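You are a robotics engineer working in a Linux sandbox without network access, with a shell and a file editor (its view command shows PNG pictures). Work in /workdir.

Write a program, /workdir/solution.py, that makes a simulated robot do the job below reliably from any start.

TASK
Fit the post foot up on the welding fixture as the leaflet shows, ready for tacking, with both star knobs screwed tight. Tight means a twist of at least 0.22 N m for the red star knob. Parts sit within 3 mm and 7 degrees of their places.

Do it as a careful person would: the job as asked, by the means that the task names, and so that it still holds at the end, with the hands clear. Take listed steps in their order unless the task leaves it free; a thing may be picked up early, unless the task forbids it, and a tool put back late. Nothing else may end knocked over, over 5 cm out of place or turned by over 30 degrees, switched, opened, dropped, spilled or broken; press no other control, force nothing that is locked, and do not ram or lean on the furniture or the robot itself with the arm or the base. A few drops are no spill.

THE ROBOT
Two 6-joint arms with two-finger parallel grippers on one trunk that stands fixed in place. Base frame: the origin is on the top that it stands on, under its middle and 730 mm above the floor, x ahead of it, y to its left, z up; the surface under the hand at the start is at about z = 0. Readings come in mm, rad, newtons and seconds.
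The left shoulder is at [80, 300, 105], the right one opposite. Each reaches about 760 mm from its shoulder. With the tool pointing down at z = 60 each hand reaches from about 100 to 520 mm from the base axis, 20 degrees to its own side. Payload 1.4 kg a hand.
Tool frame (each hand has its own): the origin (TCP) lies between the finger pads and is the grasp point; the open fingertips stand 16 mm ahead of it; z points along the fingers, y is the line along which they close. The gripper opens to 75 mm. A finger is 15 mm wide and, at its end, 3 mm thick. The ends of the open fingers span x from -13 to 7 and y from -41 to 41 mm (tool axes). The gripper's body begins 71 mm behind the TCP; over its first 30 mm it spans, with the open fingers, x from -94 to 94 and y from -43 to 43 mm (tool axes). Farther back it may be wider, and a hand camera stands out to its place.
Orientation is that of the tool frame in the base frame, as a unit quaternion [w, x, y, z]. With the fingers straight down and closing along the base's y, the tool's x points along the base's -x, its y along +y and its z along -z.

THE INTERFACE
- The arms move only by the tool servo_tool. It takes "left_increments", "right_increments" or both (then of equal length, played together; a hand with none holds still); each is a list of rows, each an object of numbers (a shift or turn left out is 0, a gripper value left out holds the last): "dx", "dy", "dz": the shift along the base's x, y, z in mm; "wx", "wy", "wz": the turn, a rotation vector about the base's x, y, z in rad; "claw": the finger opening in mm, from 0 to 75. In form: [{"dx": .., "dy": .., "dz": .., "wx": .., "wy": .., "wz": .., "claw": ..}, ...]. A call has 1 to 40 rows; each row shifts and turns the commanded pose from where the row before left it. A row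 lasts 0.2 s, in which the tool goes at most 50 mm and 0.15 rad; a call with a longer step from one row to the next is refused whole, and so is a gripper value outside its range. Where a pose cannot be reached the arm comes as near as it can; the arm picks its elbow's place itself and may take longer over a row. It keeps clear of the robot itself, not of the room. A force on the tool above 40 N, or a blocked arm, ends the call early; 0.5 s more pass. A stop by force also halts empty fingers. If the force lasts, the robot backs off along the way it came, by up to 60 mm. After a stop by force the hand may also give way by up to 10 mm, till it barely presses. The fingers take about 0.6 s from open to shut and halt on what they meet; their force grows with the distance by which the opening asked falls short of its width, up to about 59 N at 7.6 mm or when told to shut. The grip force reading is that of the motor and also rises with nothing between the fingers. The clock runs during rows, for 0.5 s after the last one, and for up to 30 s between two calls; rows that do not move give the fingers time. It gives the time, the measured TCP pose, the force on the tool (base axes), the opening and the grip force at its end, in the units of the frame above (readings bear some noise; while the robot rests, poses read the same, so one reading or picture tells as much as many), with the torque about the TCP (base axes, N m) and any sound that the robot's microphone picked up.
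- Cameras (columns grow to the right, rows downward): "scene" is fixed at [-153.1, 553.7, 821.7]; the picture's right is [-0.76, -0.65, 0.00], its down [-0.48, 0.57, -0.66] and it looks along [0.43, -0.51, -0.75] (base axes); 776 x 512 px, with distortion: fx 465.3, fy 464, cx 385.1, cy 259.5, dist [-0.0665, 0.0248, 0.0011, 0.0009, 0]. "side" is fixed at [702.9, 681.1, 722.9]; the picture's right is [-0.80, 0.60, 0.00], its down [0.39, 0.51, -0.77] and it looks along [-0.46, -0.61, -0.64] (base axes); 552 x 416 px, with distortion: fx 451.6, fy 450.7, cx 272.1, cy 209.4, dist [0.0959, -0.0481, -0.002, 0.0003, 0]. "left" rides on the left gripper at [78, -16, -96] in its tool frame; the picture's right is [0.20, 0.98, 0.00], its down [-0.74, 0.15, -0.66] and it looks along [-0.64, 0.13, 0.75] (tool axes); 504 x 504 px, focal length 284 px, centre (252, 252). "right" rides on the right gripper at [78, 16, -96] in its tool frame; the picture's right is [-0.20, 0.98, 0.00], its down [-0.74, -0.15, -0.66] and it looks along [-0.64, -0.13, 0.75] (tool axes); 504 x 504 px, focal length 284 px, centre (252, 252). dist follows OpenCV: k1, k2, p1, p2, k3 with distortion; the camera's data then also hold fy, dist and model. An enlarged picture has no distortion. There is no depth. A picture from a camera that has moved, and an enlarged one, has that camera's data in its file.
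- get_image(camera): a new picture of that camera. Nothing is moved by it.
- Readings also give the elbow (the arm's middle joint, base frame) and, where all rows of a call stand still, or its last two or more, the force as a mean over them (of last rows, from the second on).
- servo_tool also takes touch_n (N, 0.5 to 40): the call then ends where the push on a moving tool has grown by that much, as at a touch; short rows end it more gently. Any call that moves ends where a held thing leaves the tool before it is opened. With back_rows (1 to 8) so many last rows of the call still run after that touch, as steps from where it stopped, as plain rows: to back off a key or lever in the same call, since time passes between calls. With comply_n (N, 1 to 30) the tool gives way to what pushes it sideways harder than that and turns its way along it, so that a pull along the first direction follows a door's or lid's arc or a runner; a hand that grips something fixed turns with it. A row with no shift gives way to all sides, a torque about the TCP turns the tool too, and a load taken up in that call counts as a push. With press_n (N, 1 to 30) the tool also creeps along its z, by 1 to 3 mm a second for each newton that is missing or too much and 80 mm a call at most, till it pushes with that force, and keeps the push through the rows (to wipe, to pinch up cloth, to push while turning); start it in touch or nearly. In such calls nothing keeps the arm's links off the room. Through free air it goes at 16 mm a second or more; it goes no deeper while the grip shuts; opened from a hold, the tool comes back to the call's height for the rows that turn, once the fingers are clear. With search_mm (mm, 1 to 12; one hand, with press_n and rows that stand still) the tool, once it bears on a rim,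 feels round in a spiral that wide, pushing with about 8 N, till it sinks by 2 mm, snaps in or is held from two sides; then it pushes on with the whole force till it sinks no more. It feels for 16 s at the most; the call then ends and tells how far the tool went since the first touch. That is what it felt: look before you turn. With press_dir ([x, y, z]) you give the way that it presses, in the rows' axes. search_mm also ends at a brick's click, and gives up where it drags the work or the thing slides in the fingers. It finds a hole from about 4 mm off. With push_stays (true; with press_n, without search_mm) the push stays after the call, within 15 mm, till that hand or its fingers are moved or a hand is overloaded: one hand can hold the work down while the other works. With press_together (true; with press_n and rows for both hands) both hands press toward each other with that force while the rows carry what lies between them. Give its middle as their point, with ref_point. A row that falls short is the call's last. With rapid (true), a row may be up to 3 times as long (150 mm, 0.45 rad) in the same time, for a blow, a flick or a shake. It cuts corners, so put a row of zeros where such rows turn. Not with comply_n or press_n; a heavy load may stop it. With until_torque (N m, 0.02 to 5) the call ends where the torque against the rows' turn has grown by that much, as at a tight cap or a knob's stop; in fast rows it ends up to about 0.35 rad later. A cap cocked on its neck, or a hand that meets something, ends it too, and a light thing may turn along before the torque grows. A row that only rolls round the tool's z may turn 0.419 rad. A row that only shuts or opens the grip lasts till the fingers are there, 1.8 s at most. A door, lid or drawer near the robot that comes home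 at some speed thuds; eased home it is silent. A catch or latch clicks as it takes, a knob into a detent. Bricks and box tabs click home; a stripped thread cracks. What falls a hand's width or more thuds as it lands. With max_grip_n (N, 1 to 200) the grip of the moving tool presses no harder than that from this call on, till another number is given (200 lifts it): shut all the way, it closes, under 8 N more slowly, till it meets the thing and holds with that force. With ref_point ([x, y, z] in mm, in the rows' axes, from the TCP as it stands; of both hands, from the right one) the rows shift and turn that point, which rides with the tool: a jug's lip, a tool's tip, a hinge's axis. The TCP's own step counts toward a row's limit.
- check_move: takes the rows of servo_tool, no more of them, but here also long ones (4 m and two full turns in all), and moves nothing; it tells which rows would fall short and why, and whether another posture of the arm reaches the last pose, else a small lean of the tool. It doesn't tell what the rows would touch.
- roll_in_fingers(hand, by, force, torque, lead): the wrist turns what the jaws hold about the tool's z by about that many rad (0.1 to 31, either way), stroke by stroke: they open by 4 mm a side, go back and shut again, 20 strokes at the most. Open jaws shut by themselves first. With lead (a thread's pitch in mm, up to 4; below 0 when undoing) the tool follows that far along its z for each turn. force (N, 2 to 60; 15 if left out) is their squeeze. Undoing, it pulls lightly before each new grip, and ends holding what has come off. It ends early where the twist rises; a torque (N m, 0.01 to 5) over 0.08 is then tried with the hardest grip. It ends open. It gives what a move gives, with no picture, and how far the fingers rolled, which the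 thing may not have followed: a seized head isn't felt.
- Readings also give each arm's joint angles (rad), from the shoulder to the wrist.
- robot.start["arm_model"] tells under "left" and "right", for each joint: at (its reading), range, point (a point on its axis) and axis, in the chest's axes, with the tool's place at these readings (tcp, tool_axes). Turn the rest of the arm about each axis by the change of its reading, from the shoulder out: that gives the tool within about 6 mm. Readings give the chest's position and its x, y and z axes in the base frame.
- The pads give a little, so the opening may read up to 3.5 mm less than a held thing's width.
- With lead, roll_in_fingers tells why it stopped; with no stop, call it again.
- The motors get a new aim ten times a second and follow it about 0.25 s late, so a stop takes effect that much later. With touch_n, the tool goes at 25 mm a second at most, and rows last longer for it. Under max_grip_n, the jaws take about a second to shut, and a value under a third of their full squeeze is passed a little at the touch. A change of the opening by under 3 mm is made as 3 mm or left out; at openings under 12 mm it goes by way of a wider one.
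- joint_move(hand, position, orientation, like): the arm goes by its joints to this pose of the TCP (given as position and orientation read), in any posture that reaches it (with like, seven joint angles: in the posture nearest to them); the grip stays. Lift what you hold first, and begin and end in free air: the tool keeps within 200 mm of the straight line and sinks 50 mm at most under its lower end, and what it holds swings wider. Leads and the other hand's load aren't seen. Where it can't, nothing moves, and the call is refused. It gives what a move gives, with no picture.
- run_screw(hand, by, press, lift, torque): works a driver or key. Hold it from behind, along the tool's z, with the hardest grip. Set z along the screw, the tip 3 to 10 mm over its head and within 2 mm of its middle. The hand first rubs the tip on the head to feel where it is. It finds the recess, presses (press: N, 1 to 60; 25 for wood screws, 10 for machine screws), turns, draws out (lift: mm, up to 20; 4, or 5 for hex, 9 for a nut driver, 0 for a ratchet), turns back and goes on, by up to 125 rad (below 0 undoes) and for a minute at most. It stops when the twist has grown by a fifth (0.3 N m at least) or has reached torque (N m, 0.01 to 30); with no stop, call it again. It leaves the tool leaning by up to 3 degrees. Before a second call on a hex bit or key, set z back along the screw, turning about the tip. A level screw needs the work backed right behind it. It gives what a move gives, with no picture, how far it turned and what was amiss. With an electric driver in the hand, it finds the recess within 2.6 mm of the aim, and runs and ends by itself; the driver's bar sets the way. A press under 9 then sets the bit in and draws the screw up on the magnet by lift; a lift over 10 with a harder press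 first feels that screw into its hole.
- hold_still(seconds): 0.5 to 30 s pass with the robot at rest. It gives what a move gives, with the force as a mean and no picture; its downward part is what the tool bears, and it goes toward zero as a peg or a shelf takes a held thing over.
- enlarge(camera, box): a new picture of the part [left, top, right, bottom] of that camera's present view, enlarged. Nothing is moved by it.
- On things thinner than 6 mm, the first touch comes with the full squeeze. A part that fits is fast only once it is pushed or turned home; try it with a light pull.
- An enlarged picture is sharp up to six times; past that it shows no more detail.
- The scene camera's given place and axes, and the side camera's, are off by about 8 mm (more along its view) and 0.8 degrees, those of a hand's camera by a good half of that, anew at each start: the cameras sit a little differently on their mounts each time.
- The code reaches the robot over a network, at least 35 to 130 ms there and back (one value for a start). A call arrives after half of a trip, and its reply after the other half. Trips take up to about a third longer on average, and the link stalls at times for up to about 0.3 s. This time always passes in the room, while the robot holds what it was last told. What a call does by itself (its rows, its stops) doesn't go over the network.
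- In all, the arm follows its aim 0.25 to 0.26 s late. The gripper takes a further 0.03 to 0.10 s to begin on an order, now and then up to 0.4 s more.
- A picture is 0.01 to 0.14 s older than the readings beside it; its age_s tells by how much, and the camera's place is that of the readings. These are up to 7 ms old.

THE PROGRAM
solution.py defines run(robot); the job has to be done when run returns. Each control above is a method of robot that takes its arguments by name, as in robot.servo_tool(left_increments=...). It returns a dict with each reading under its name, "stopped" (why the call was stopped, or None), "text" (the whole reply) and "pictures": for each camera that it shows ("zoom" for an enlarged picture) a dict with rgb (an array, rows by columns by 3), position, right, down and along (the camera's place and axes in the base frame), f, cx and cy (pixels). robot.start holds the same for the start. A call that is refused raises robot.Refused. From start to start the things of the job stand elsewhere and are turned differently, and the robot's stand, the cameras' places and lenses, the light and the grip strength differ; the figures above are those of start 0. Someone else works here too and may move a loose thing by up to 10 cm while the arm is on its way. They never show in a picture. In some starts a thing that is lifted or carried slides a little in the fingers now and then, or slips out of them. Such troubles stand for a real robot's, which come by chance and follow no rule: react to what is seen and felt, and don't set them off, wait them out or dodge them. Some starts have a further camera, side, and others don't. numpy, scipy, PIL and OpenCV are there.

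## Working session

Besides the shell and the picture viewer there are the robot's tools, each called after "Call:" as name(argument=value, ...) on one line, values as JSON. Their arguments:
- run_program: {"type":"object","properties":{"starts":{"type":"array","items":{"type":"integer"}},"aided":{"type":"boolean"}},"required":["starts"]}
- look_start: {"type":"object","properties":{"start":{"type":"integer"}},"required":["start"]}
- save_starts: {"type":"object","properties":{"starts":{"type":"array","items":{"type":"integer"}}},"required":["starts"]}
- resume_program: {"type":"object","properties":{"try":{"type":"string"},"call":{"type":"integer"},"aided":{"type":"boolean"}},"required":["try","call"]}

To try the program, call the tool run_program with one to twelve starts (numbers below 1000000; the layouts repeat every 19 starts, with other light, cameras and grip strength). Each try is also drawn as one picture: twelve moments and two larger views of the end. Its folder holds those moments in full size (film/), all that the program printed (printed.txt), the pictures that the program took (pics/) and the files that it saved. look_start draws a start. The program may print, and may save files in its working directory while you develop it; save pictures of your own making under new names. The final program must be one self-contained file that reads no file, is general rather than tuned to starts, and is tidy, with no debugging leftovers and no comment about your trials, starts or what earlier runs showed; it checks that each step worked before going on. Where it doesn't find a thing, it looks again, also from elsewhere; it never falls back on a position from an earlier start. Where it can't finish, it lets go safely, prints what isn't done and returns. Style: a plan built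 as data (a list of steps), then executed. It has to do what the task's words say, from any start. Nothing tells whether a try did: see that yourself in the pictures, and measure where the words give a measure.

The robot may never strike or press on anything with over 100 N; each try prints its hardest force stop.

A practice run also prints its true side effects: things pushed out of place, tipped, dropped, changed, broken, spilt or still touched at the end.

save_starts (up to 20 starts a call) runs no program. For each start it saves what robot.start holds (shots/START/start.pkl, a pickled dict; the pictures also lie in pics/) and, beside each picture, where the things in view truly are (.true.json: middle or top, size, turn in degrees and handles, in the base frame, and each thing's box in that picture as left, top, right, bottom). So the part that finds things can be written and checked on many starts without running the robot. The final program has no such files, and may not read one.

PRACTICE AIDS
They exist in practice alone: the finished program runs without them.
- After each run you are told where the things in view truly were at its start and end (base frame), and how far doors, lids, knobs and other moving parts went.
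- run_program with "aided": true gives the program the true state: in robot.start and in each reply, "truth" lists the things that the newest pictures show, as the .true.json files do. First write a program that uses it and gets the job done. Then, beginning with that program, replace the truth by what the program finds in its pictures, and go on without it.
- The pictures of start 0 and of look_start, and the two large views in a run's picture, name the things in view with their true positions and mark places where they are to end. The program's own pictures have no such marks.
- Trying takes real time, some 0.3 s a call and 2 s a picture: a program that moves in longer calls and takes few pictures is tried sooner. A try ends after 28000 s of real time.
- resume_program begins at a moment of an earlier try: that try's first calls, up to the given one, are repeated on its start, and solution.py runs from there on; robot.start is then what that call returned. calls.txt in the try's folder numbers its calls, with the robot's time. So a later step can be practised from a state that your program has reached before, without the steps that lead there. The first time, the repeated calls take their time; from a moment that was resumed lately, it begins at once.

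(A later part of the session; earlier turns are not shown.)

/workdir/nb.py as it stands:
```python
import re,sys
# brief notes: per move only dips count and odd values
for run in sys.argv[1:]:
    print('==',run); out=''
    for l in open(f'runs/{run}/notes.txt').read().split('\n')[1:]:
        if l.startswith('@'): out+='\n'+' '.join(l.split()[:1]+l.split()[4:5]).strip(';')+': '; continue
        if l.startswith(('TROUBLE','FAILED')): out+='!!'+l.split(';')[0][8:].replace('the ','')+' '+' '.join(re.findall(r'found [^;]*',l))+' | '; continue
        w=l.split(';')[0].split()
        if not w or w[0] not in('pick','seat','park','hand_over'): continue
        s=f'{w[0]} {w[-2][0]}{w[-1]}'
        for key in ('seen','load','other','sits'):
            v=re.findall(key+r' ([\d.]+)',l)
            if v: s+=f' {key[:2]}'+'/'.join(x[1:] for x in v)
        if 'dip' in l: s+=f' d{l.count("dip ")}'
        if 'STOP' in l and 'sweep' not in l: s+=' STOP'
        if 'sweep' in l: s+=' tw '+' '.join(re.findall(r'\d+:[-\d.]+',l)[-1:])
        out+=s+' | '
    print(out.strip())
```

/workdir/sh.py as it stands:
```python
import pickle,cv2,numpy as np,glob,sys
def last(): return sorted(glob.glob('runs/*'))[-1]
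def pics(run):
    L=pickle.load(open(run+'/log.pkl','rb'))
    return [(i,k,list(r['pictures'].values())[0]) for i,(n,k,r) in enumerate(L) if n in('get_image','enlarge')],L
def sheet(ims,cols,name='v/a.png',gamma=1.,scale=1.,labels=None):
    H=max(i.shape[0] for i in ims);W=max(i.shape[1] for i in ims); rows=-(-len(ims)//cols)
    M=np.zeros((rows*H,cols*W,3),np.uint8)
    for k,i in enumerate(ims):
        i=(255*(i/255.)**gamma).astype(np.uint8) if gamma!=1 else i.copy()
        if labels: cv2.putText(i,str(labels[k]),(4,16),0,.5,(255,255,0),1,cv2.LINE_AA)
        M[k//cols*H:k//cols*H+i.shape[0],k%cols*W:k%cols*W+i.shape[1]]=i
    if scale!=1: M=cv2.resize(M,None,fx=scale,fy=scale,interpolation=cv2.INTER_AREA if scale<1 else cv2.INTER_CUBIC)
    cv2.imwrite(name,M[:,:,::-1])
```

Call:
run_program(starts=[0,4,6,10,12,13,14,16,17,18], aided=true)

```text
start 0: the program ran to its end; ended at 1782 s after 626 calls; force stops 0; side effects: none; picture: runs/037_start0/film.png
truly, at the start (base frame, mm): slotted sole plate middle [420.0, -320.0, 18.0], turned -90.0 degrees; crown plate middle [420.0, -460.0, 17.0], turned -90.0 degrees; socket pipe middle [402.0, -62.0, 43.0], turned -85.0 degrees; rest bar middle [190.0, 440.0, 14.0], turned -87.0 degrees; locating pin middle [576.0, 173.0, 24.0], turned -176.0 degrees; heel post middle [397.0, 32.0, 21.0], turned 91.0 degrees; clamp strap middle [485.0, 299.0, 6.0], turned -63.0 degrees; gusset plate middle [272.0, -479.0, 31.0], turned -90.0 degrees; cheek plate middle [272.0, -330.0, 40.0], turned -90.0 degrees; web plate middle [272.0, -408.0, 36.0], turned -90.0 degrees; rest bar middle [99.0, 24.0, 14.0], turned 115.0 degrees; locating pin middle [150.0, 321.0, 24.0], turned 100.0 degrees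; heel post middle [364.0, 427.0, 21.0], turned 104.0 degrees; clamp strap middle [163.0, 111.0, 6.0], turned -154.0 degrees; gusset plate middle [328.0, -479.0, 31.0], turned -90.0 degrees; cheek plate middle [328.0, -330.0, 40.0], turned -90.0 degrees
truly, at the end (base frame, mm): slotted sole plate middle [305.0, -64.0, 42.0], turned -89.0 degrees; crown plate middle [305.0, -65.0, 99.0], turned 91.0 degrees; socket pipe middle [306.0, -65.0, 88.0], turned -70.0 degrees; rest bar middle [305.0, -35.0, 24.0], turned -90.0 degrees; locating pin middle [305.0, -125.0, 35.0], turned 114.0 degrees; heel post middle [305.0, -185.0, 32.0], turned 179.0 degrees; clamp strap middle [305.0, 33.0, 52.0], turned 90.0 degrees; gusset plate middle [306.0, -99.0, 58.0], turned -89.0 degrees; cheek plate middle [290.0, -65.0, 67.0], turned 91.0 degrees; web plate middle [305.0, -81.0, 75.0], turned 1.0 degrees; rest bar middle [305.0, -95.0, 25.0], turned -90.0 degrees; locating pin middle [305.0, -5.0, 35.0], turned 66.0 degrees; heel post middle [305.0, 55.0, 32.0], turned -15.0 degrees; clamp strap middle [306.0, -163.0, 52.0], turned -92.0 degrees; gusset plate middle [305.0, -30.0, 58.0], turned 91.0 degrees; cheek plate middle [320.0, -64.0, 67.0], turned 91.0 degrees

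start 4: the program ran to its end; ended at 1656 s after 250 calls; force stops 0; side effects: none; picture: runs/037_start4/film.png
truly, at the start (base frame, mm): slotted sole plate middle [420.0, -170.0, 18.0], turned -90.0 degrees; crown plate middle [413.0, -310.0, 17.0], turned -88.0 degrees; socket pipe middle [466.0, 102.0, 43.0], turned -110.0 degrees; rest bar middle [551.0, 391.0, 14.0], turned 4.0 degrees; locating pin middle [499.0, 460.0, 24.0], turned -163.0 degrees; heel post middle [165.0, 341.0, 21.0], turned -16.0 degrees; clamp strap middle [167.0, 271.0, 6.0], turned -92.0 degrees; gusset plate middle [272.0, -329.0, 31.0], turned -90.0 degrees; cheek plate middle [272.0, -180.0, 40.0], turned -90.0 degrees; web plate middle [272.0, -258.0, 36.0], turned -90.0 degrees; rest bar middle [571.0, 318.0, 14.0], turned -88.0 degrees; locating pin middle [311.0, 600.0, 24.0], turned -142.0 degrees; heel post middle [226.0, 415.0, 21.0], turned -55.0 degrees; clamp strap middle [330.0, 298.0, 8.0], turned 19.0 degrees; gusset plate middle [328.0, -329.0, 31.0], turned -90.0 degrees; cheek plate middle [328.0, -180.0, 40.0], turned -90.0 degrees
truly, at the end (base frame, mm): slotted sole plate middle [420.0, -170.0, 18.0], turned -90.0 degrees; crown plate middle [413.0, -310.0, 17.0], turned -88.0 degrees; socket pipe middle [466.0, 102.0, 43.0], turned -110.0 degrees; rest bar middle [466.0, 366.0, 14.0], turned -160.0 degrees; locating pin middle [499.0, 460.0, 24.0], turned -163.0 degrees; heel post middle [221.0, 300.0, 10.0], turned -156.0 degrees; clamp strap middle [167.0, 271.0, 6.0], turned -92.0 degrees; gusset plate middle [272.0, -329.0, 31.0], turned -90.0 degrees; cheek plate middle [272.0, -180.0, 40.0], turned -90.0 degrees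; web plate middle [272.0, -258.0, 36.0], turned -90.0 degrees; rest bar middle [571.0, 318.0, 14.0], turned -88.0 degrees; locating pin middle [309.0, 599.0, 24.0], turned -147.0 degrees; heel post middle [305.0, 205.0, 32.0], turned -146.0 degrees; clamp strap middle [330.0, 298.0, 8.0], turned 19.0 degrees; gusset plate middle [328.0, -329.0, 31.0], turned -90.0 degrees; cheek plate middle [328.0, -180.0, 40.0], turned -90.0 degrees
eft out, for the right arm has no clear path.
A picture was left out, for the right arm has no clear path.
A picture was left out, for the right arm has no clear path.
A picture was left out, for the right arm has no clear path.
A picture was left out, for the right arm has no clear path.
A picture was left out, for the right arm has no clear path.
A picture was left out, for the right arm has no clear path.
A picture was left out, for the right arm has no clear path.
A picture was left out, for the right arm has no clear path.
A picture was left out, for the right arm has no clear path.
A picture was left out, for the right arm has no clear path.
A picture was left out, for the right arm has no clear path.
A picture was left out, for the right arm has no clear path.
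A picture was left out, for the right arm has no clear path.
A picture was left out, for the right arm has no clear path.
A picture was left out, for the right arm has no clear path.
A picture was left out, for the right arm has no clear path.
A picture was left out, for the right arm has no clear path.
A picture was left out, for the right arm has no clear path.
A picture was left out, for the right arm has no clear path.
A picture was left out, for the right arm has no clear path.
A picture was left out, for the right arm has no clear path.
A picture was left out, for the right arm has no clear path.
A picture was left out, for the right arm has no clear path.
A picture was left out, for the right arm has no clear path.
A picture was left out, for the right arm has no clear path.
A picture was left out, for the right arm has no clear path.
A picture was left out, for the right arm has no clear path.
A picture was left out, for the right arm has no clear path.
A picture was left out, for the right arm has no clear path.
A picture was left out, for the right arm has no clear path.
A picture was left out, for the right arm has no clear path.
A picture was left out, for the right arm has no clear path.
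A picture was left out, for the right arm has no clear path.
A picture was left out, for the right arm has no clear path.
A picture was left out, for the right arm has no clear path.
A picture was left out, for the right arm has no clear path.
A picture was left out, for the right arm has no clear path.
A picture was left out, for the right arm has no clear path.
A picture was left out, for the right arm has no clear path.
FAILED 4 no locating pin was found
TROUBLE the right arm has no clear path

start 6: the program ran to its end; ended at 1841 s after 644 calls; force stops 0; side effects: none; picture: runs/037_start6/film.png
truly, at the start (base frame, mm): slotted sole plate middle [420.0, -420.0, 18.0], turned -90.0 degrees; crown plate middle [427.0, -559.0, 17.0], turned -91.0 degrees; socket pipe middle [486.0, -174.0, 43.0], turned -51.0 degrees; rest bar middle [477.0, 14.0, 14.0], turned -151.0 degrees; locating pin middle [233.0, 220.0, 24.0], turned -168.0 degrees; heel post middle [445.0, 240.0, 21.0], turned -71.0 degrees; clamp strap middle [546.0, 154.0, 6.0], turned -130.0 degrees; gusset plate middle [272.0, -579.0, 31.0], turned -90.0 degrees; cheek plate middle [272.0, -430.0, 40.0], turned -90.0 degrees; web plate middle [272.0, -508.0, 36.0], turned -90.0 degrees; rest bar middle [393.0, 39.0, 14.0], turned 105.0 degrees; locating pin middle [115.0, -43.0, 24.0], turned 0.0 degrees; heel post middle [423.0, -43.0, 21.0], turned 163.0 degrees; clamp strap middle [135.0, 68.0, 6.0], turned -31.0 degrees; gusset plate middle [328.0, -579.0, 31.0], turned -90.0 degrees; cheek plate middle [328.0, -430.0, 40.0], turned -90.0 degrees
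truly, at the end (base frame, mm): slotted sole plate middle [305.0, -164.0, 42.0], turned 91.0 degrees; crown plate middle [304.0, -164.0, 99.0], turned 90.0 degrees; socket pipe middle [304.0, -164.0, 88.0], turned -32.0 degrees; rest bar middle [305.0, -195.0, 25.0], turned -90.0 degrees; locating pin middle [305.0, -105.0, 35.0], turned 124.0 degrees; heel post middle [305.0, -45.0, 32.0], turned -169.0 degrees; clamp strap middle [305.0, -66.0, 52.0], turned 91.0 degrees; gusset plate middle [306.0, -198.0, 59.0], turned -89.0 degrees; cheek plate middle [290.0, -164.0, 67.0], turned 90.0 degrees; web plate middle [305.0, -181.0, 75.0], turned 1.0 degrees; rest bar middle [305.0, -135.0, 24.0], turned 90.0 degrees; locating pin middle [305.0, -225.0, 35.0], turned 12.0 degrees; heel post middle [305.0, -285.0, 32.0], turned 74.0 degrees; clamp strap middle [306.0, -264.0, 52.0], turned -91.0 degrees; gusset plate middle [305.0, -129.0, 58.0], turned 91.0 degrees; cheek plate middle [320.0, -164.0, 67.0], turned 90.0 degrees

start 10: the program ran to its end; ended at 2101 s after 740 calls; force stops 0; side effects: none; picture: runs/037_start10/film.png
truly, at the start (base frame, mm): slotted sole plate middle [420.0, -70.0, 18.0], turned -90.0 degrees; crown plate middle [420.0, -210.0, 17.0], turned -90.0 degrees; socket pipe middle [396.0, 51.0, 43.0], turned -56.0 degrees; rest bar middle [158.0, 572.0, 14.0], turned 163.0 degrees; locating pin middle [496.0, 452.0, 24.0], turned -117.0 degrees; heel post middle [452.0, 240.0, 21.0], turned 59.0 degrees; clamp strap middle [135.0, 175.0, 6.0], turned -95.0 degrees; gusset plate middle [272.0, -229.0, 31.0], turned -90.0 degrees; cheek plate middle [272.0, -80.0, 40.0], turned -90.0 degrees; web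 plate middle [272.0, -158.0, 36.0], turned -90.0 degrees; rest bar middle [270.0, 379.0, 12.0], turned 151.0 degrees; locating pin middle [507.0, 249.0, 24.0], turned -73.0 degrees; heel post middle [491.0, 635.0, 21.0], turned 140.0 degrees; clamp strap middle [544.0, 513.0, 6.0], turned 149.0 degrees; gusset plate middle [328.0, -229.0, 31.0], turned -90.0 degrees; web plate middle [328.0, -158.0, 36.0], turned -90.0 degrees
truly, at the end (base frame, mm): slotted sole plate middle [306.0, 185.0, 42.0], turned -90.0 degrees; crown plate middle [304.0, 185.0, 99.0], turned 90.0 degrees; socket pipe middle [304.0, 186.0, 88.0], turned -56.0 degrees; rest bar middle [305.0, 215.0, 24.0], turned 90.0 degrees; locating pin middle [305.0, 245.0, 35.0], turned 145.0 degrees; heel post middle [305.0, 65.0, 32.0], turned 14.0 degrees; clamp strap middle [306.0, 86.0, 52.0], turned -90.0 degrees; gusset plate middle [305.0, 151.0, 58.0], turned -90.0 degrees; cheek plate middle [290.0, 185.0, 67.0], turned -90.0 degrees; web plate middle [305.0, 169.0, 75.0], turned 0.0 degrees; rest bar middle [305.0, 155.0, 25.0], turned -90.0 degrees; locating pin middle [305.0, 125.0, 35.0], turned -168.0 degrees; heel post middle [305.0, 305.0, 32.0], turned -28.0 degrees; clamp strap middle [305.0, 283.0, 52.0], turned 88.0 degrees; gusset plate middle [306.0, 220.0, 58.0], turned 90.0 degrees; cheek plate middle [320.0, 185.0, 67.0], turned -90.0 degrees

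start 12: the program ran to its end; ended at 1785 s after 623 calls; force stops 0; side effects: none; picture: runs/037_start12/film.png
truly, at the start (base frame, mm): slotted sole plate middle [420.0, -220.0, 18.0], turned -90.0 degrees; crown plate middle [421.0, -353.0, 17.0], turned -97.0 degrees; socket pipe middle [433.0, -7.0, 43.0], turned -58.0 degrees; rest bar middle [501.0, 471.0, 14.0], turned -149.0 degrees; locating pin middle [518.0, 252.0, 24.0], turned 30.0 degrees; heel post middle [211.0, 33.0, 21.0], turned -49.0 degrees; clamp strap middle [479.0, 187.0, 6.0], turned 180.0 degrees; gusset plate middle [272.0, -379.0, 31.0], turned -90.0 degrees; cheek plate middle [272.0, -230.0, 40.0], turned -90.0 degrees; web plate middle [272.0, -308.0, 36.0], turned -90.0 degrees; rest bar middle [298.0, 522.0, 16.0], turned -166.0 degrees; locating pin middle [473.0, 51.0, 24.0], turned -43.0 degrees; heel post middle [424.0, 131.0, 21.0], turned 154.0 degrees; clamp strap middle [387.0, 252.0, 15.0], turned 43.0 degrees; gusset plate middle [328.0, -379.0, 31.0], turned -90.0 degrees; cheek plate middle [328.0, -230.0, 40.0], turned -90.0 degrees
truly, at the end (base frame, mm): slotted sole plate middle [306.0, 36.0, 42.0], turned -90.0 degrees; crown plate middle [305.0, 35.0, 99.0], turned 90.0 degrees; socket pipe middle [304.0, 34.0, 89.0], turned -56.0 degrees; rest bar middle [305.0, 5.0, 25.0], turned 90.0 degrees; locating pin middle [305.0, 95.0, 35.0], turned -56.0 degrees; heel post middle [305.0, -85.0, 32.0], turned 72.0 degrees; clamp strap middle [306.0, -64.0, 52.0], turned -90.0 degrees; gusset plate middle [306.0, 1.0, 58.0], turned -90.0 degrees; cheek plate middle [291.0, 35.0, 67.0], turned -90.0 degrees; web plate middle [305.0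, 18.0, 75.0], turned 1.0 degrees; rest bar middle [305.0, 65.0, 24.0], turned 90.0 degrees; locating pin middle [305.0, -25.0, 35.0], turned -101.0 degrees; heel post middle [305.0, 155.0, 32.0], turned 95.0 degrees; clamp strap middle [305.0, 133.0, 52.0], turned 90.0 degrees; gusset plate middle [306.0, 70.0, 58.0], turned 91.0 degrees; cheek plate middle [321.0, 36.0, 67.0], turned -90.0 degrees

start 13: the program ran to its end; ended at 1970 s after 671 calls; force stops 0; side effects: none; picture: runs/037_start13/film.png
truly, at the start (base frame, mm): slotted sole plate middle [420.0, -220.0, 18.0], turned -90.0 degrees; crown plate middle [419.0, -366.0, 17.0], turned -91.0 degrees; socket pipe middle [400.0, 3.0, 43.0], turned -76.0 degrees; rest bar middle [380.0, 537.0, 14.0], turned 63.0 degrees; locating pin middle [566.0, 361.0, 24.0], turned 22.0 degrees; heel post middle [360.0, 225.0, 10.0], turned 68.0 degrees; clamp strap middle [583.0, 203.0, 6.0], turned 122.0 degrees; gusset plate middle [272.0, -379.0, 31.0], turned -90.0 degrees; cheek plate middle [272.0, -230.0, 40.0], turned -90.0 degrees; web plate middle [272.0, -308.0, 36.0], turned -90.0 degrees; rest bar middle [493.0, 369.0, 14.0], turned 124.0 degrees; locating pin middle [191.0, 314.0, 24.0], turned 28.0 degrees; heel post middle [133.0, 160.0, 21.0], turned -127.0 degrees; clamp strap middle [139.0, 77.0, 6.0], turned -124.0 degrees; gusset plate middle [328.0, -379.0, 31.0], turned -90.0 degrees; cheek plate middle [328.0, -230.0, 40.0], turned -90.0 degrees
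truly, at the end (base frame, mm): slotted sole plate middle [305.0, 35.0, 42.0], turned -89.0 degrees; crown plate middle [304.0, 34.0, 99.0], turned 92.0 degrees; socket pipe middle [304.0, 35.0, 88.0], turned -61.0 degrees; rest bar middle [305.0, 65.0, 24.0], turned 90.0 degrees; locating pin middle [305.0, 95.0, 35.0], turned -56.0 degrees; heel post middle [305.0, 155.0, 32.0], turned 171.0 degrees; clamp strap middle [305.0, 134.0, 52.0], turned 92.0 degrees; gusset plate middle [306.0, 1.0, 58.0], turned -90.0 degrees; cheek plate middle [290.0, 35.0, 67.0], turned -89.0 degrees; web plate middle [305.0, 18.0, 75.0], turned 1.0 degrees; rest bar middle [305.0, 5.0, 25.0], turned 90.0 degrees; locating pin middle [305.0, -25.0, 35.0], turned -101.0 degrees; heel post middle [305.0, -85.0, 32.0], turned -174.0 degrees; clamp strap middle [306.0, -64.0, 52.0], turned -91.0 degrees; gusset plate middle [305.0, 70.0, 58.0], turned 91.0 degrees; cheek plate middle [320.0, 35.0, 67.0], turned -89.0 degrees

start 14: the program ran to its end; ended at 1707 s after 593 calls; force stops 0; side effects: none; picture: runs/037_start14/film.png
truly, at the start (base frame, mm): slotted sole plate middle [420.0, -70.0, 18.0], turned -90.0 degrees; crown plate middle [420.0, -210.0, 17.0], turned -90.0 degrees; socket pipe middle [421.0, 153.0, 43.0], turned -93.0 degrees; rest bar middle [388.0, 688.0, 14.0], turned -138.0 degrees; locating pin middle [433.0, 612.0, 24.0], turned -65.0 degrees; heel post middle [257.0, 373.0, 21.0], turned 175.0 degrees; clamp strap middle [470.0, 360.0, 6.0], turned 94.0 degrees; gusset plate middle [272.0, -229.0, 31.0], turned -90.0 degrees; cheek plate middle [272.0, -80.0, 40.0], turned -90.0 degrees; web plate middle [272.0,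 -158.0, 36.0], turned -90.0 degrees; rest bar middle [178.0, 386.0, 14.0], turned 155.0 degrees; locating pin middle [367.0, 438.0, 24.0], turned 159.0 degrees; heel post middle [530.0, 490.0, 21.0], turned -142.0 degrees; clamp strap middle [172.0, 671.0, 6.0], turned 154.0 degrees; gusset plate middle [328.0, -229.0, 31.0], turned -90.0 degrees; cheek plate middle [328.0, -80.0, 40.0], turned -90.0 degrees
truly, at the end (base frame, mm): slotted sole plate middle [305.0, 186.0, 42.0], turned -89.0 degrees; crown plate middle [304.0, 186.0, 99.0], turned -89.0 degrees; socket pipe middle [305.0, 186.0, 89.0], turned -105.0 degrees; rest bar middle [305.0, 215.0, 24.0], turned -90.0 degrees; locating pin middle [305.0, 245.0, 35.0], turned -126.0 degrees; heel post middle [305.0, 65.0, 32.0], turned 25.0 degrees; clamp strap middle [306.0, 86.0, 52.0], turned -91.0 degrees; gusset plate middle [306.0, 152.0, 59.0], turned -89.0 degrees; cheek plate middle [290.0, 186.0, 67.0], turned -89.0 degrees; web plate middle [305.0, 169.0, 76.0], turned 1.0 degrees; rest bar middle [305.0, 158.0, 38.0], turned 89.0 degrees; locating pin middle [305.0, 125.0, 35.0], turned 56.0 degrees; heel post middle [305.0, 305.0, 32.0], turned 53.0 degrees; clamp strap middle [306.0, 285.0, 52.0], turned 90.0 degrees; gusset plate middle [305.0, 220.0, 58.0], turned 90.0 degrees; cheek plate middle [320.0, 186.0, 67.0], turned -89.0 degrees

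start 16: the program ran to its end; ended at 2024 s after 775 calls; force stops 0; side effects: none; picture: runs/037_start16/film.png
truly, at the start (base frame, mm): slotted sole plate middle [320.0, -70.0, 18.0], turned -90.0 degrees; crown plate middle [323.0, -212.0, 17.0], turned -85.0 degrees; socket pipe middle [321.0, 130.0, 43.0], turned -71.0 degrees; rest bar middle [51.0, 458.0, 14.0], turned -137.0 degrees; locating pin middle [401.0, 447.0, 24.0], turned -17.0 degrees; heel post middle [369.0, 186.0, 21.0], turned 180.0 degrees; clamp strap middle [498.0, 428.0, 6.0], turned 171.0 degrees; gusset plate middle [172.0, -229.0, 31.0], turned -90.0 degrees; cheek plate middle [172.0, -80.0, 40.0], turned -90.0 degrees; web plate middle [172.0, -158.0, 36.0], turned -90.0 degrees; rest bar middle [130.0, 650.0, 14.0], turned 9.0 degrees; locating pin middle [322.0, 604.0, 24.0], turned 86.0 degrees; heel post middle [414.0, 248.0, 21.0], turned 29.0 degrees; clamp strap middle [320.0, 303.0, 6.0], turned -98.0 degrees; gusset plate middle [228.0, -229.0, 31.0], turned -90.0 degrees; cheek plate middle [228.0, -80.0, 40.0], turned -90.0 degrees
truly, at the end (base frame, mm): slotted sole plate middle [205.0, 186.0, 42.0], turned -89.0 degrees; crown plate middle [204.0, 187.0, 99.0], turned -89.0 degrees; socket pipe middle [204.0, 188.0, 89.0], turned 68.0 degrees; rest bar middle [205.0, 155.0, 25.0], turned 90.0 degrees; locating pin middle [205.0, 125.0, 35.0], turned -146.0 degrees; heel post middle [205.0, 65.0, 32.0], turned 132.0 degrees; clamp strap middle [206.0, 283.0, 52.0], turned 90.0 degrees; gusset plate middle [206.0, 152.0, 58.0], turned -89.0 degrees; cheek plate middle [190.0, 186.0, 67.0], turned -89.0 degrees; web plate middle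 [205.0, 169.0, 75.0], turned -179.0 degrees; rest bar middle [205.0, 215.0, 24.0], turned -90.0 degrees; locating pin middle [205.0, 245.0, 35.0], turned -56.0 degrees; heel post middle [205.0, 305.0, 32.0], turned 180.0 degrees; clamp strap middle [206.0, 87.0, 52.0], turned -90.0 degrees; gusset plate middle [205.0, 220.0, 58.0], turned 90.0 degrees; cheek plate middle [220.0, 186.0, 67.0], turned -89.0 degrees

start 17: the program ran to its end; ended at 2499 s after 785 calls; force stops 0; side effects: none; picture: runs/037_start17/film.png
truly, at the start (base frame, mm): slotted sole plate middle [420.0, -70.0, 18.0], turned -90.0 degrees; crown plate middle [423.0, -212.0, 17.0], turned -86.0 degrees; socket pipe middle [472.0, 201.0, 43.0], turned -127.0 degrees; rest bar middle [372.0, 396.0, 8.0], turned -7.0 degrees; locating pin middle [501.0, 477.0, 24.0], turned -75.0 degrees; heel post middle [420.0, 220.0, 21.0], turned 122.0 degrees; clamp strap middle [139.0, 421.0, 6.0], turned -111.0 degrees; gusset plate middle [272.0, -229.0, 31.0], turned -90.0 degrees; cheek plate middle [272.0, -80.0, 40.0], turned -90.0 degrees; web plate middle [272.0, -158.0, 36.0], turned -90.0 degrees; rest bar middle [487.0, 335.0, 14.0], turned 54.0 degrees; locating pin middle [461.0, 540.0, 24.0], turned -21.0 degrees; heel post middle [239.0, 406.0, 21.0], turned -79.0 degrees; clamp strap middle [356.0, 686.0, 6.0], turned 23.0 degrees; gusset plate middle [328.0, -229.0, 31.0], turned -90.0 degrees; cheek plate middle [328.0, -80.0, 40.0], turned -90.0 degrees
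truly, at the end (base frame, mm): slotted sole plate middle [306.0, 186.0, 42.0], turned -90.0 degrees; crown plate middle [305.0, 186.0, 99.0], turned -89.0 degrees; socket pipe middle [305.0, 185.0, 88.0], turned -141.0 degrees; rest bar middle [305.0, 155.0, 25.0], turned 90.0 degrees; locating pin middle [305.0, 125.0, 35.0], turned -146.0 degrees; heel post middle [305.0, 65.0, 32.0], turned 17.0 degrees; clamp strap middle [306.0, 87.0, 52.0], turned -90.0 degrees; gusset plate middle [306.0, 151.0, 58.0], turned -90.0 degrees; cheek plate middle [291.0, 186.0, 67.0], turned -90.0 degrees; web plate middle [306.0, 169.0, 75.0], turned 179.0 degrees; rest bar middle [305.0, 215.0, 24.0], turned 90.0 degrees; locating pin middle [305.0, 245.0, 35.0], turned -146.0 degrees; heel post middle [305.0, 305.0, 32.0], turned -50.0 degrees; clamp strap middle [305.0, 285.0, 52.0], turned 91.0 degrees; gusset plate middle [306.0, 220.0, 58.0], turned 90.0 degrees; cheek plate middle [321.0, 186.0, 67.0], turned -90.0 degrees

start 18: the program ran to its end; ended at 1661 s after 599 calls; force stops 0; side effects: none; picture: runs/037_start18/film.png
truly, at the start (base frame, mm): slotted sole plate middle [420.0, -170.0, 18.0], turned -90.0 degrees; crown plate middle [420.0, -310.0, 17.0], turned -90.0 degrees; socket pipe middle [469.0, -32.0, 43.0], turned -89.0 degrees; rest bar middle [148.0, 101.0, 14.0], turned -126.0 degrees; locating pin middle [394.0, 203.0, 24.0], turned -38.0 degrees; heel post middle [461.0, 247.0, 21.0], turned 42.0 degrees; clamp strap middle [446.0, 80.0, 6.0], turned -44.0 degrees; gusset plate middle [272.0, -329.0, 31.0], turned -90.0 degrees; cheek plate middle [272.0, -180.0, 40.0], turned -90.0 degrees; web plate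 middle [272.0, -258.0, 36.0], turned -90.0 degrees; rest bar middle [165.0, 239.0, 14.0], turned -139.0 degrees; locating pin middle [168.0, 433.0, 24.0], turned -2.0 degrees; heel post middle [489.0, 141.0, 21.0], turned -24.0 degrees; clamp strap middle [155.0, 346.0, 6.0], turned -158.0 degrees; gusset plate middle [328.0, -329.0, 31.0], turned -90.0 degrees; cheek plate middle [328.0, -180.0, 40.0], turned -90.0 degrees
truly, at the end (base frame, mm): slotted sole plate middle [305.0, 85.0, 42.0], turned -90.0 degrees; crown plate middle [304.0, 85.0, 99.0], turned 91.0 degrees; socket pipe middle [304.0, 85.0, 88.0], turned -87.0 degrees; rest bar middle [305.0, 55.0, 25.0], turned -90.0 degrees; locating pin middle [305.0, 25.0, 35.0], turned -124.0 degrees; heel post middle [305.0, 205.0, 32.0], turned -32.0 degrees; clamp strap middle [306.0, -14.0, 52.0], turned -91.0 degrees; gusset plate middle [305.0, 50.0, 58.0], turned -89.0 degrees; cheek plate middle [289.0, 84.0, 67.0], turned -89.0 degrees; web plate middle [305.0, 67.0, 75.0], turned 1.0 degrees; rest bar middle [305.0, 115.0, 24.0], turned 90.0 degrees; locating pin middle [305.0, 145.0, 35.0], turned -167.0 degrees; heel post middle [305.0, -35.0, 32.0], turned -85.0 degrees; clamp strap middle [305.0, 183.0, 52.0], turned 91.0 degrees; gusset plate middle [305.0, 119.0, 58.0], turned 91.0 degrees; cheek plate middle [320.0, 85.0, 67.0], turned -89.0 degrees
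```

```bash
cd /workdir; python3 nb.py 037_start4 037_start14 | cut -c1-400 | head -24; for s in 0 6 10 12 13 16 17 18; do echo == $s; python3 nb.py 037_start$s | grep -E '!!|hand_over| d[0-9][0-9]| d[6-9]|tw' | cut -c1-420; done
```

```text
== 037_start4
@0 480: pick l2.7 se.06 | !!rest bar is not where it was  | !!no rest bar was found  | !!no rest bar was found  | !!no rest bar was found  | !!no rest bar was found  | !!no rest bar was found  | !!no rest bar was found  | !!no rest bar was found  | !! no rest bar was found  | 
@1 1090: !!no rest bar was found  | !!no rest bar was found  | !!no rest bar was found  | !!no rest bar was found  | !!no rest bar was found  | !!no rest bar was found  | !!no rest bar was found  | !!no rest bar was found  | !! no rest bar was found  | 
@2 1437: pick l1.4 se.72 | seat l0.2 lo.63 si.75 d2 | 
@3 1503: pick l1.7 se.8 | seat l0.6 STOP | !!left arm was stopped in row 16 (left hand): held thing left tool  | !!no heel post was found  | !!no heel post was found  | !!no heel post was found  | !!no heel post was found  | !!no heel post was found  | !!no heel post was found  | !!no heel post was found  | !! no heel post was found  | 
@4 1566: pick l2.0 se.78 STOP | !!left arm was stopped in row 4 (left hand): held thing left tool  | !!no locating pin was found  | !!no locating pin was found  | !!no locating pin was found  | !!no locating pin was found  | !!no locating pin was found  | !!no locating pin was found  | !!no locating pin was found  | !! no locating pin was found  | 
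@19 1656:
== 037_start14
@0 369: pick l2.8 se.69 | seat l0.8 lo.68 si.73 d1 | 
@1 418: pick l13.2 se.49 | hand_over l12.1 lo.41 ot.77/.84 | seat r1.1 lo.65 si.69 d1 | 
@2 538: pick l1.6 se.73 | seat l0.2 lo.74 si.73 d1 | 
@3 596: pick l1.4 se.72 | seat l0.2 lo.65 si.72 d1 | 
@4 634: pick l2.2 se.79 | seat l0.5 lo.68 si.72 d1 | 
@5 677: pick l2.0 se.73 | seat l0.5 lo.66 si.7 d2 | 
@6 719: pick l2.0 se.68 | seat l0.6 lo.75 si.77 d1 | 
@7 762: pick l1.7 se.94 | seat l0.2 lo.85 si.9 d2 | 
@8 806: pick l1.7 se.87 | seat l0.2 lo.84 si.83 d2 | 
@9 852: pick l1.5 se.73 | seat l0.2 lo.77 si.73 d2 tw 2226:0.61 | 
@10 1029: pick l1.7 se.75 | seat l0.2 lo.68 si.75 d1 tw 2142:1.04 | 
@11 1212: pick r6.9 se.85 | park r5.8 lo.6 si.71 d1 | pick l1.0 se.71 | seat l0.3 lo.76 si.78 d2 | 
@12 1311: pick r1.9 se.87 | seat r0.8 lo.63 si.72 d3 | 
@13 1360: pick l1.3 se.69 | seat l0.2 lo.62 si.67 d6 | 
@14 1422: pick l1.2 se.71 | seat l0.2 lo.68 si.7 d3 | 
@15 1474: pick l1.8 se.73 | seat l0.4 lo.76 si.68 d1 | 
== 0
@4 633: pick l3.8 se.72 | seat l1.7 lo.65 si.73 d1 | !!locating pin does not sit in its place found locating pin [308.  -7.  37.] 0.99 | pick r2.3 se.73 | seat r0.2 lo.55 si.68 d1 | 
@9 1021: pick l1.7 se.69 | seat l0.3 lo.57 si.68 d1 tw 2218:0.59 | 
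@10 1209: pick r1.9 se.7 | seat r0.2 lo.68 si.69 d2 tw 2172:1.21 | 
@12 1454: pick r2.2 se.78 | seat r0.4 lo.66 si.65 d7 | 
== 6
@2 531: pick l1.5 se.79 | seat l0.2 STOP | !!left arm was stopped in row 6 (left hand): held thing left tool found heel post [465. 268.  10.] 0.0 | pick l8.8 se.71 | seat l4.9 lo.66 si.82 d1 | 
@7 834: pick l2.6 se.01 | !!clamp strap is not where it was found clamp strap [529. 211.   6.] 1.0 | pick l2.1 se.96 | seat l0.3 lo.83 si.84 d1 | 
@9 997: pick l6.8 se.72 | park l5.6 lo.62 si.32 | !!star knob does not sit in its place found star knob [132.   1.  11.] 1.0 | pick r1.5 se.73 | seat r0.3 lo.67 si.74 d2 tw 2221:0.61 | 
@10 1274: pick r1.7 se.75 | seat r0.2 lo.76 si.73 d2 tw 2146:1.04 | 
@18 1776: pick r2.4 se.73 | seat r0.7 lo.79/.76 si.68 d11 | 
== 10
@1 473: pick l14.1 se.67 | hand_over l11.6 lo.61 ot.85/.85 | seat r0.4 lo.54 si.72 d5 | 
@9 940: pick l1.5 se.72 | seat l0.2 lo.67 si.72 d1 tw 2204:0.53 | 
@10 1114: pick l2.6 se.74 | seat l0.2 lo.68 si.68 d1 tw 2144:0.52 | 
@12 1388: pick r1.9 se.79 | seat r0.8 lo.66/.61/.6 si.65 d19 | 
@13 1482: pick l1.6 se.5 | seat l0.5 lo.61 si.67 d8 | 
@17 1722: pick r3.8 se.94 | seat r2.0 lo.81/.76/.77 d30 | !!right arm cannot reach a pose  | seat r10.0 | !!right arm cannot reach a pose found crown plate [178. -18.   3.] 1.0 | pick l3.5 se.63 | seat l0.6 lo.83 si.79 d1 | 
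@18 1939: !!there is no way to move socket pipe found socket pipe [554. 338.  13.] -0.11 | !!there is no way to move socket pipe found socket pipe [390.  46.  42.] 1.0 | pick l2.3 se.64 | seat l0.6 lo.76 si.68 d1 | 
== 12
@7 906: pick l2.1 se.19 | !!clamp strap is not where it was found clamp strap [372. 290.  11.] 0.97 | pick l1.9 se.85 | seat l0.7 lo.9 si.87 d1 | 
@9 1091: pick l1.4 se.71 | seat l0.2 lo.69 si.64 d1 tw 2222:0.64 | 
@10 1257: pick r2.1 se.66 | seat r0.3 lo.65 si.7 d1 tw 2171:0.61 | 
== 13
@8 805: pick r1.7 se.05 | !!clamp strap is not where it was found clamp strap [110. 152.   6.] 1.0 | pick l2.1 se.89 | !!left arm fell short of its aim found clamp strap [110. 151.   6.] 1.0 | pick l3.3 se.71 | !!left arm fell short of its aim found clamp strap [111. 151.   6.] 1.0 | pick r5.0 | !!right arm fell short of its aim found clamp strap [110. 151.   6.] 1.0 | pick l6.9 se.74 | !!left arm fell short of its a
@9 1242: pick l1.9 se.75 | seat l0.3 lo.72 si.64 d1 tw 2221:0.49 | 
@10 1419: pick r1.4 se.72 | seat r0.2 lo.63 si.76 d2 tw 2166:0.5 | 
@12 1656: pick r1.1 se.74 | seat r0.3 lo.6 si.52 d9 | 
== 16
@9 831: pick l1.6 se.66 | seat l0.3 lo.71 si.64 d2 tw 2269:0.5 | 
@10 1134: pick l1.4 se.69 | seat l0.2 lo.61 si.58 d2 tw 2171:0.49 | 
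@11 1292: pick r6.5 se.74 | park r5.6 lo.75/.64 si.74 d13 | pick l1.2 se.54 | seat l0.4 lo.74 si.68 d2 | 
@12 1422: pick r2.1 se.75 | seat r0.8 lo.7/.75 si.82 d3 | !!gusset plate does not sit in its place  | 
@13 1491: pick l1.3 se.62 | seat l0.2 lo.53/.58 si.63 d11 | 
@14 1573: pick l1.3 se.56 | seat l0.2 lo.62 si.64 d8 | 
@18 1777: pick l2.2 se.63 | seat l0.7 STOP | !!left arm was stopped in row 9 (left hand): held thing left tool found socket pipe [346. 133.  10.] -0.0 | pick r13.7 se.61 | hand_over r11.7 lo.88 ot.8/.88 | seat l0.7 lo.73/.67/.45 si.68 d21 | 
== 17
@1 726: !!there is no way to move rest bar found rest bar [382. 393.   8.] -0.0 | pick l13.4 se.6 | hand_over l12.1 lo.64 ot.8/.85 | seat r0.7 lo.49 si.73 d3 | 
@9 1514: pick l1.5 se.8 | seat l0.3 lo.74 si.75 d1 tw 2218:0.47 | 
@10 1709: pick l1.6 se.79 | seat l0.3 lo.73 si.7 d1 tw 2170:0.53 | 
@11 1886: pick r6.9 se.9 | park r5.8 lo.65/.66/.61/.65 si.63 d34 | pick l1.0 se.51 | seat l0.2 lo.84 si.72 d2 | 
== 18
@0 419: pick r3.6 se.84 | seat r1.1 lo.73/.71 si.8 d11 | 
@9 896: pick l1.6 se.76 | seat l0.2 lo.69 si.71 d1 tw 2240:0.55 | 
@10 1088: pick l1.6 se.74 | seat l0.3 lo.7 si.72 d1 tw 2177:1.18 | 
@13 1361: pick r1.6 se.82 | seat r0.6 lo.72 si.6 d6 | 
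@14 1414: pick r1.4 se.77 | seat r0.5 lo.74 si.72 d9 | 
@18 1602: pick l2.8 se.92 | seat l1.0 lo.84 si.76 d1 | !!socket pipe does not sit in its place  | 
```

```bash
cd /workdir && for s in 0 4 6 10 12 13 14 16 17 18; do echo $s $(stat -c %y runs/037_start$s/notes.txt | cut -c12-19) $(stat -c %y runs/037_start$s/views.pkl | cut -c12-19) $(grep -o 'cpu [0-9]*' runs/037_start$s/notes.txt | sed -n '1p;$p') $(ls runs/037_start$s/pics | wc -l); done; du -sh runs; df -h /workdir | tail -1; head -1 runs/037_start14/notes.txt | tr ';' '\n' | grep -E 'bar|#' | tr '\n' ';'; echo; grep -A3 '^@1 ' runs/037_start14/notes.txt | cut -c1-700; cat fs.py
```

```text
0 03:02:31 02:38:46 cpu 44 cpu 83 310
4 04:46:45 02:42:09 cpu 160 cpu 5461 90
6 03:04:17 02:39:02 cpu 44 cpu 91 318
10 03:12:40 02:38:24 cpu 44 cpu 88 338
12 03:03:02 02:41:03 cpu 61 cpu 99 324
13 03:05:42 02:38:28 cpu 51 cpu 100 334
14 03:03:51 02:37:29 cpu 41 cpu 79 288
16 03:14:26 02:40:50 cpu 80 cpu 118 326
17 03:22:23 02:44:59 cpu 179 cpu 291 410
18 03:01:57 02:39:21 cpu 46 cpu 80 284
3.2G	runs
/dev/vda        252G  4.7G   77G   6% /
 patch 507 [380. 690.   9.] bar 0.77; found rest bar [375. 695.  13.] 1.0; patch 202 [295. 563.  29.] bar -0.03; patch 56 [  86. -375.   17.] bar 0.07; patch 54 [179. 416.   9.] bar 0.66; closer rests rest bar [179. 416.   9.] 0.58 0.56; found rest bar [170. 389.  22.] -1.0; #0; #1;
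@1 call 111 t 418 cpu 43; 
pick rest bar left 13.2; seen 0.49 471 [-2.4 3.9 0.1 -0.1 2.1 -0.6]; #7; grip -0.3 [-0.2 -0.6 -0.2 0.0 -0.1 0.2]; 
hand_over rest bar left 12.1; narrow/wide 0.41 0.39; load 0.41 311 [-1.2 0.3 -1.6 0.1 -0.4 0.1]; #8; other 0.77 [-1.7 2.8 -4.2 2.4 0.8 0.6]; #9; other 0.84 [-1.7 5.4 -4.3 2.3 1.0 0.4]; #10; at [1.8 1.0 -2.5 -0.3 0.2 -0.2]; grip -0.3 [-2.6 0.8 -1.7 -0.0 -0.3 -0.3]; 
seat rest bar right 1.1; bear 0.78 2422; bear 0.79 2879; narrow/wide 0.65 0.76; load 0.65 756 [0.1 0.5 -1.3 1.6 -0.4 0.6]; #11; #12; dip [0. 0.] [ -0.5  -0.3 -10.6] -10.6; down 6.4 [ 0.4  1.9 -1.3]; down 1.1 [-0.5  0.4 -0.6]; bear 0.76 2035; bear 0.76 2571; sits 0.69 724 [-1.7 1.7 -0.8 -0.7 0.1 0.4]; #13; #14; 
from sh import *
run=sys.argv[1] if sys.argv[1]!='-' else last(); ids=eval(sys.argv[2]); sz=int(sys.argv[3]) if len(sys.argv)>3 else 336
sheet([cv2.resize(cv2.imread(f'{run}/fit{i:03d}.jpg')[:,:,::-1],(sz,sz),interpolation=cv2.INTER_AREA) for i in ids],min(len(ids),1344//sz),labels=list(ids))
```

```bash
cd /workdir && wc -l src/*.py
```

```text
   119 src/a_math.py
    57 src/b_kin.py
   148 src/c_shape.py
   197 src/d_parts.py
   244 src/e_vision.py
   105 src/f_world.py
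   340 src/g_arm.py
   256 src/h_survey.py
   266 src/i_find.py
   191 src/j_plan.py
    27 src/k_steps.py
   414 src/l_work.py
    21 src/m_main.py
  2385 total
```

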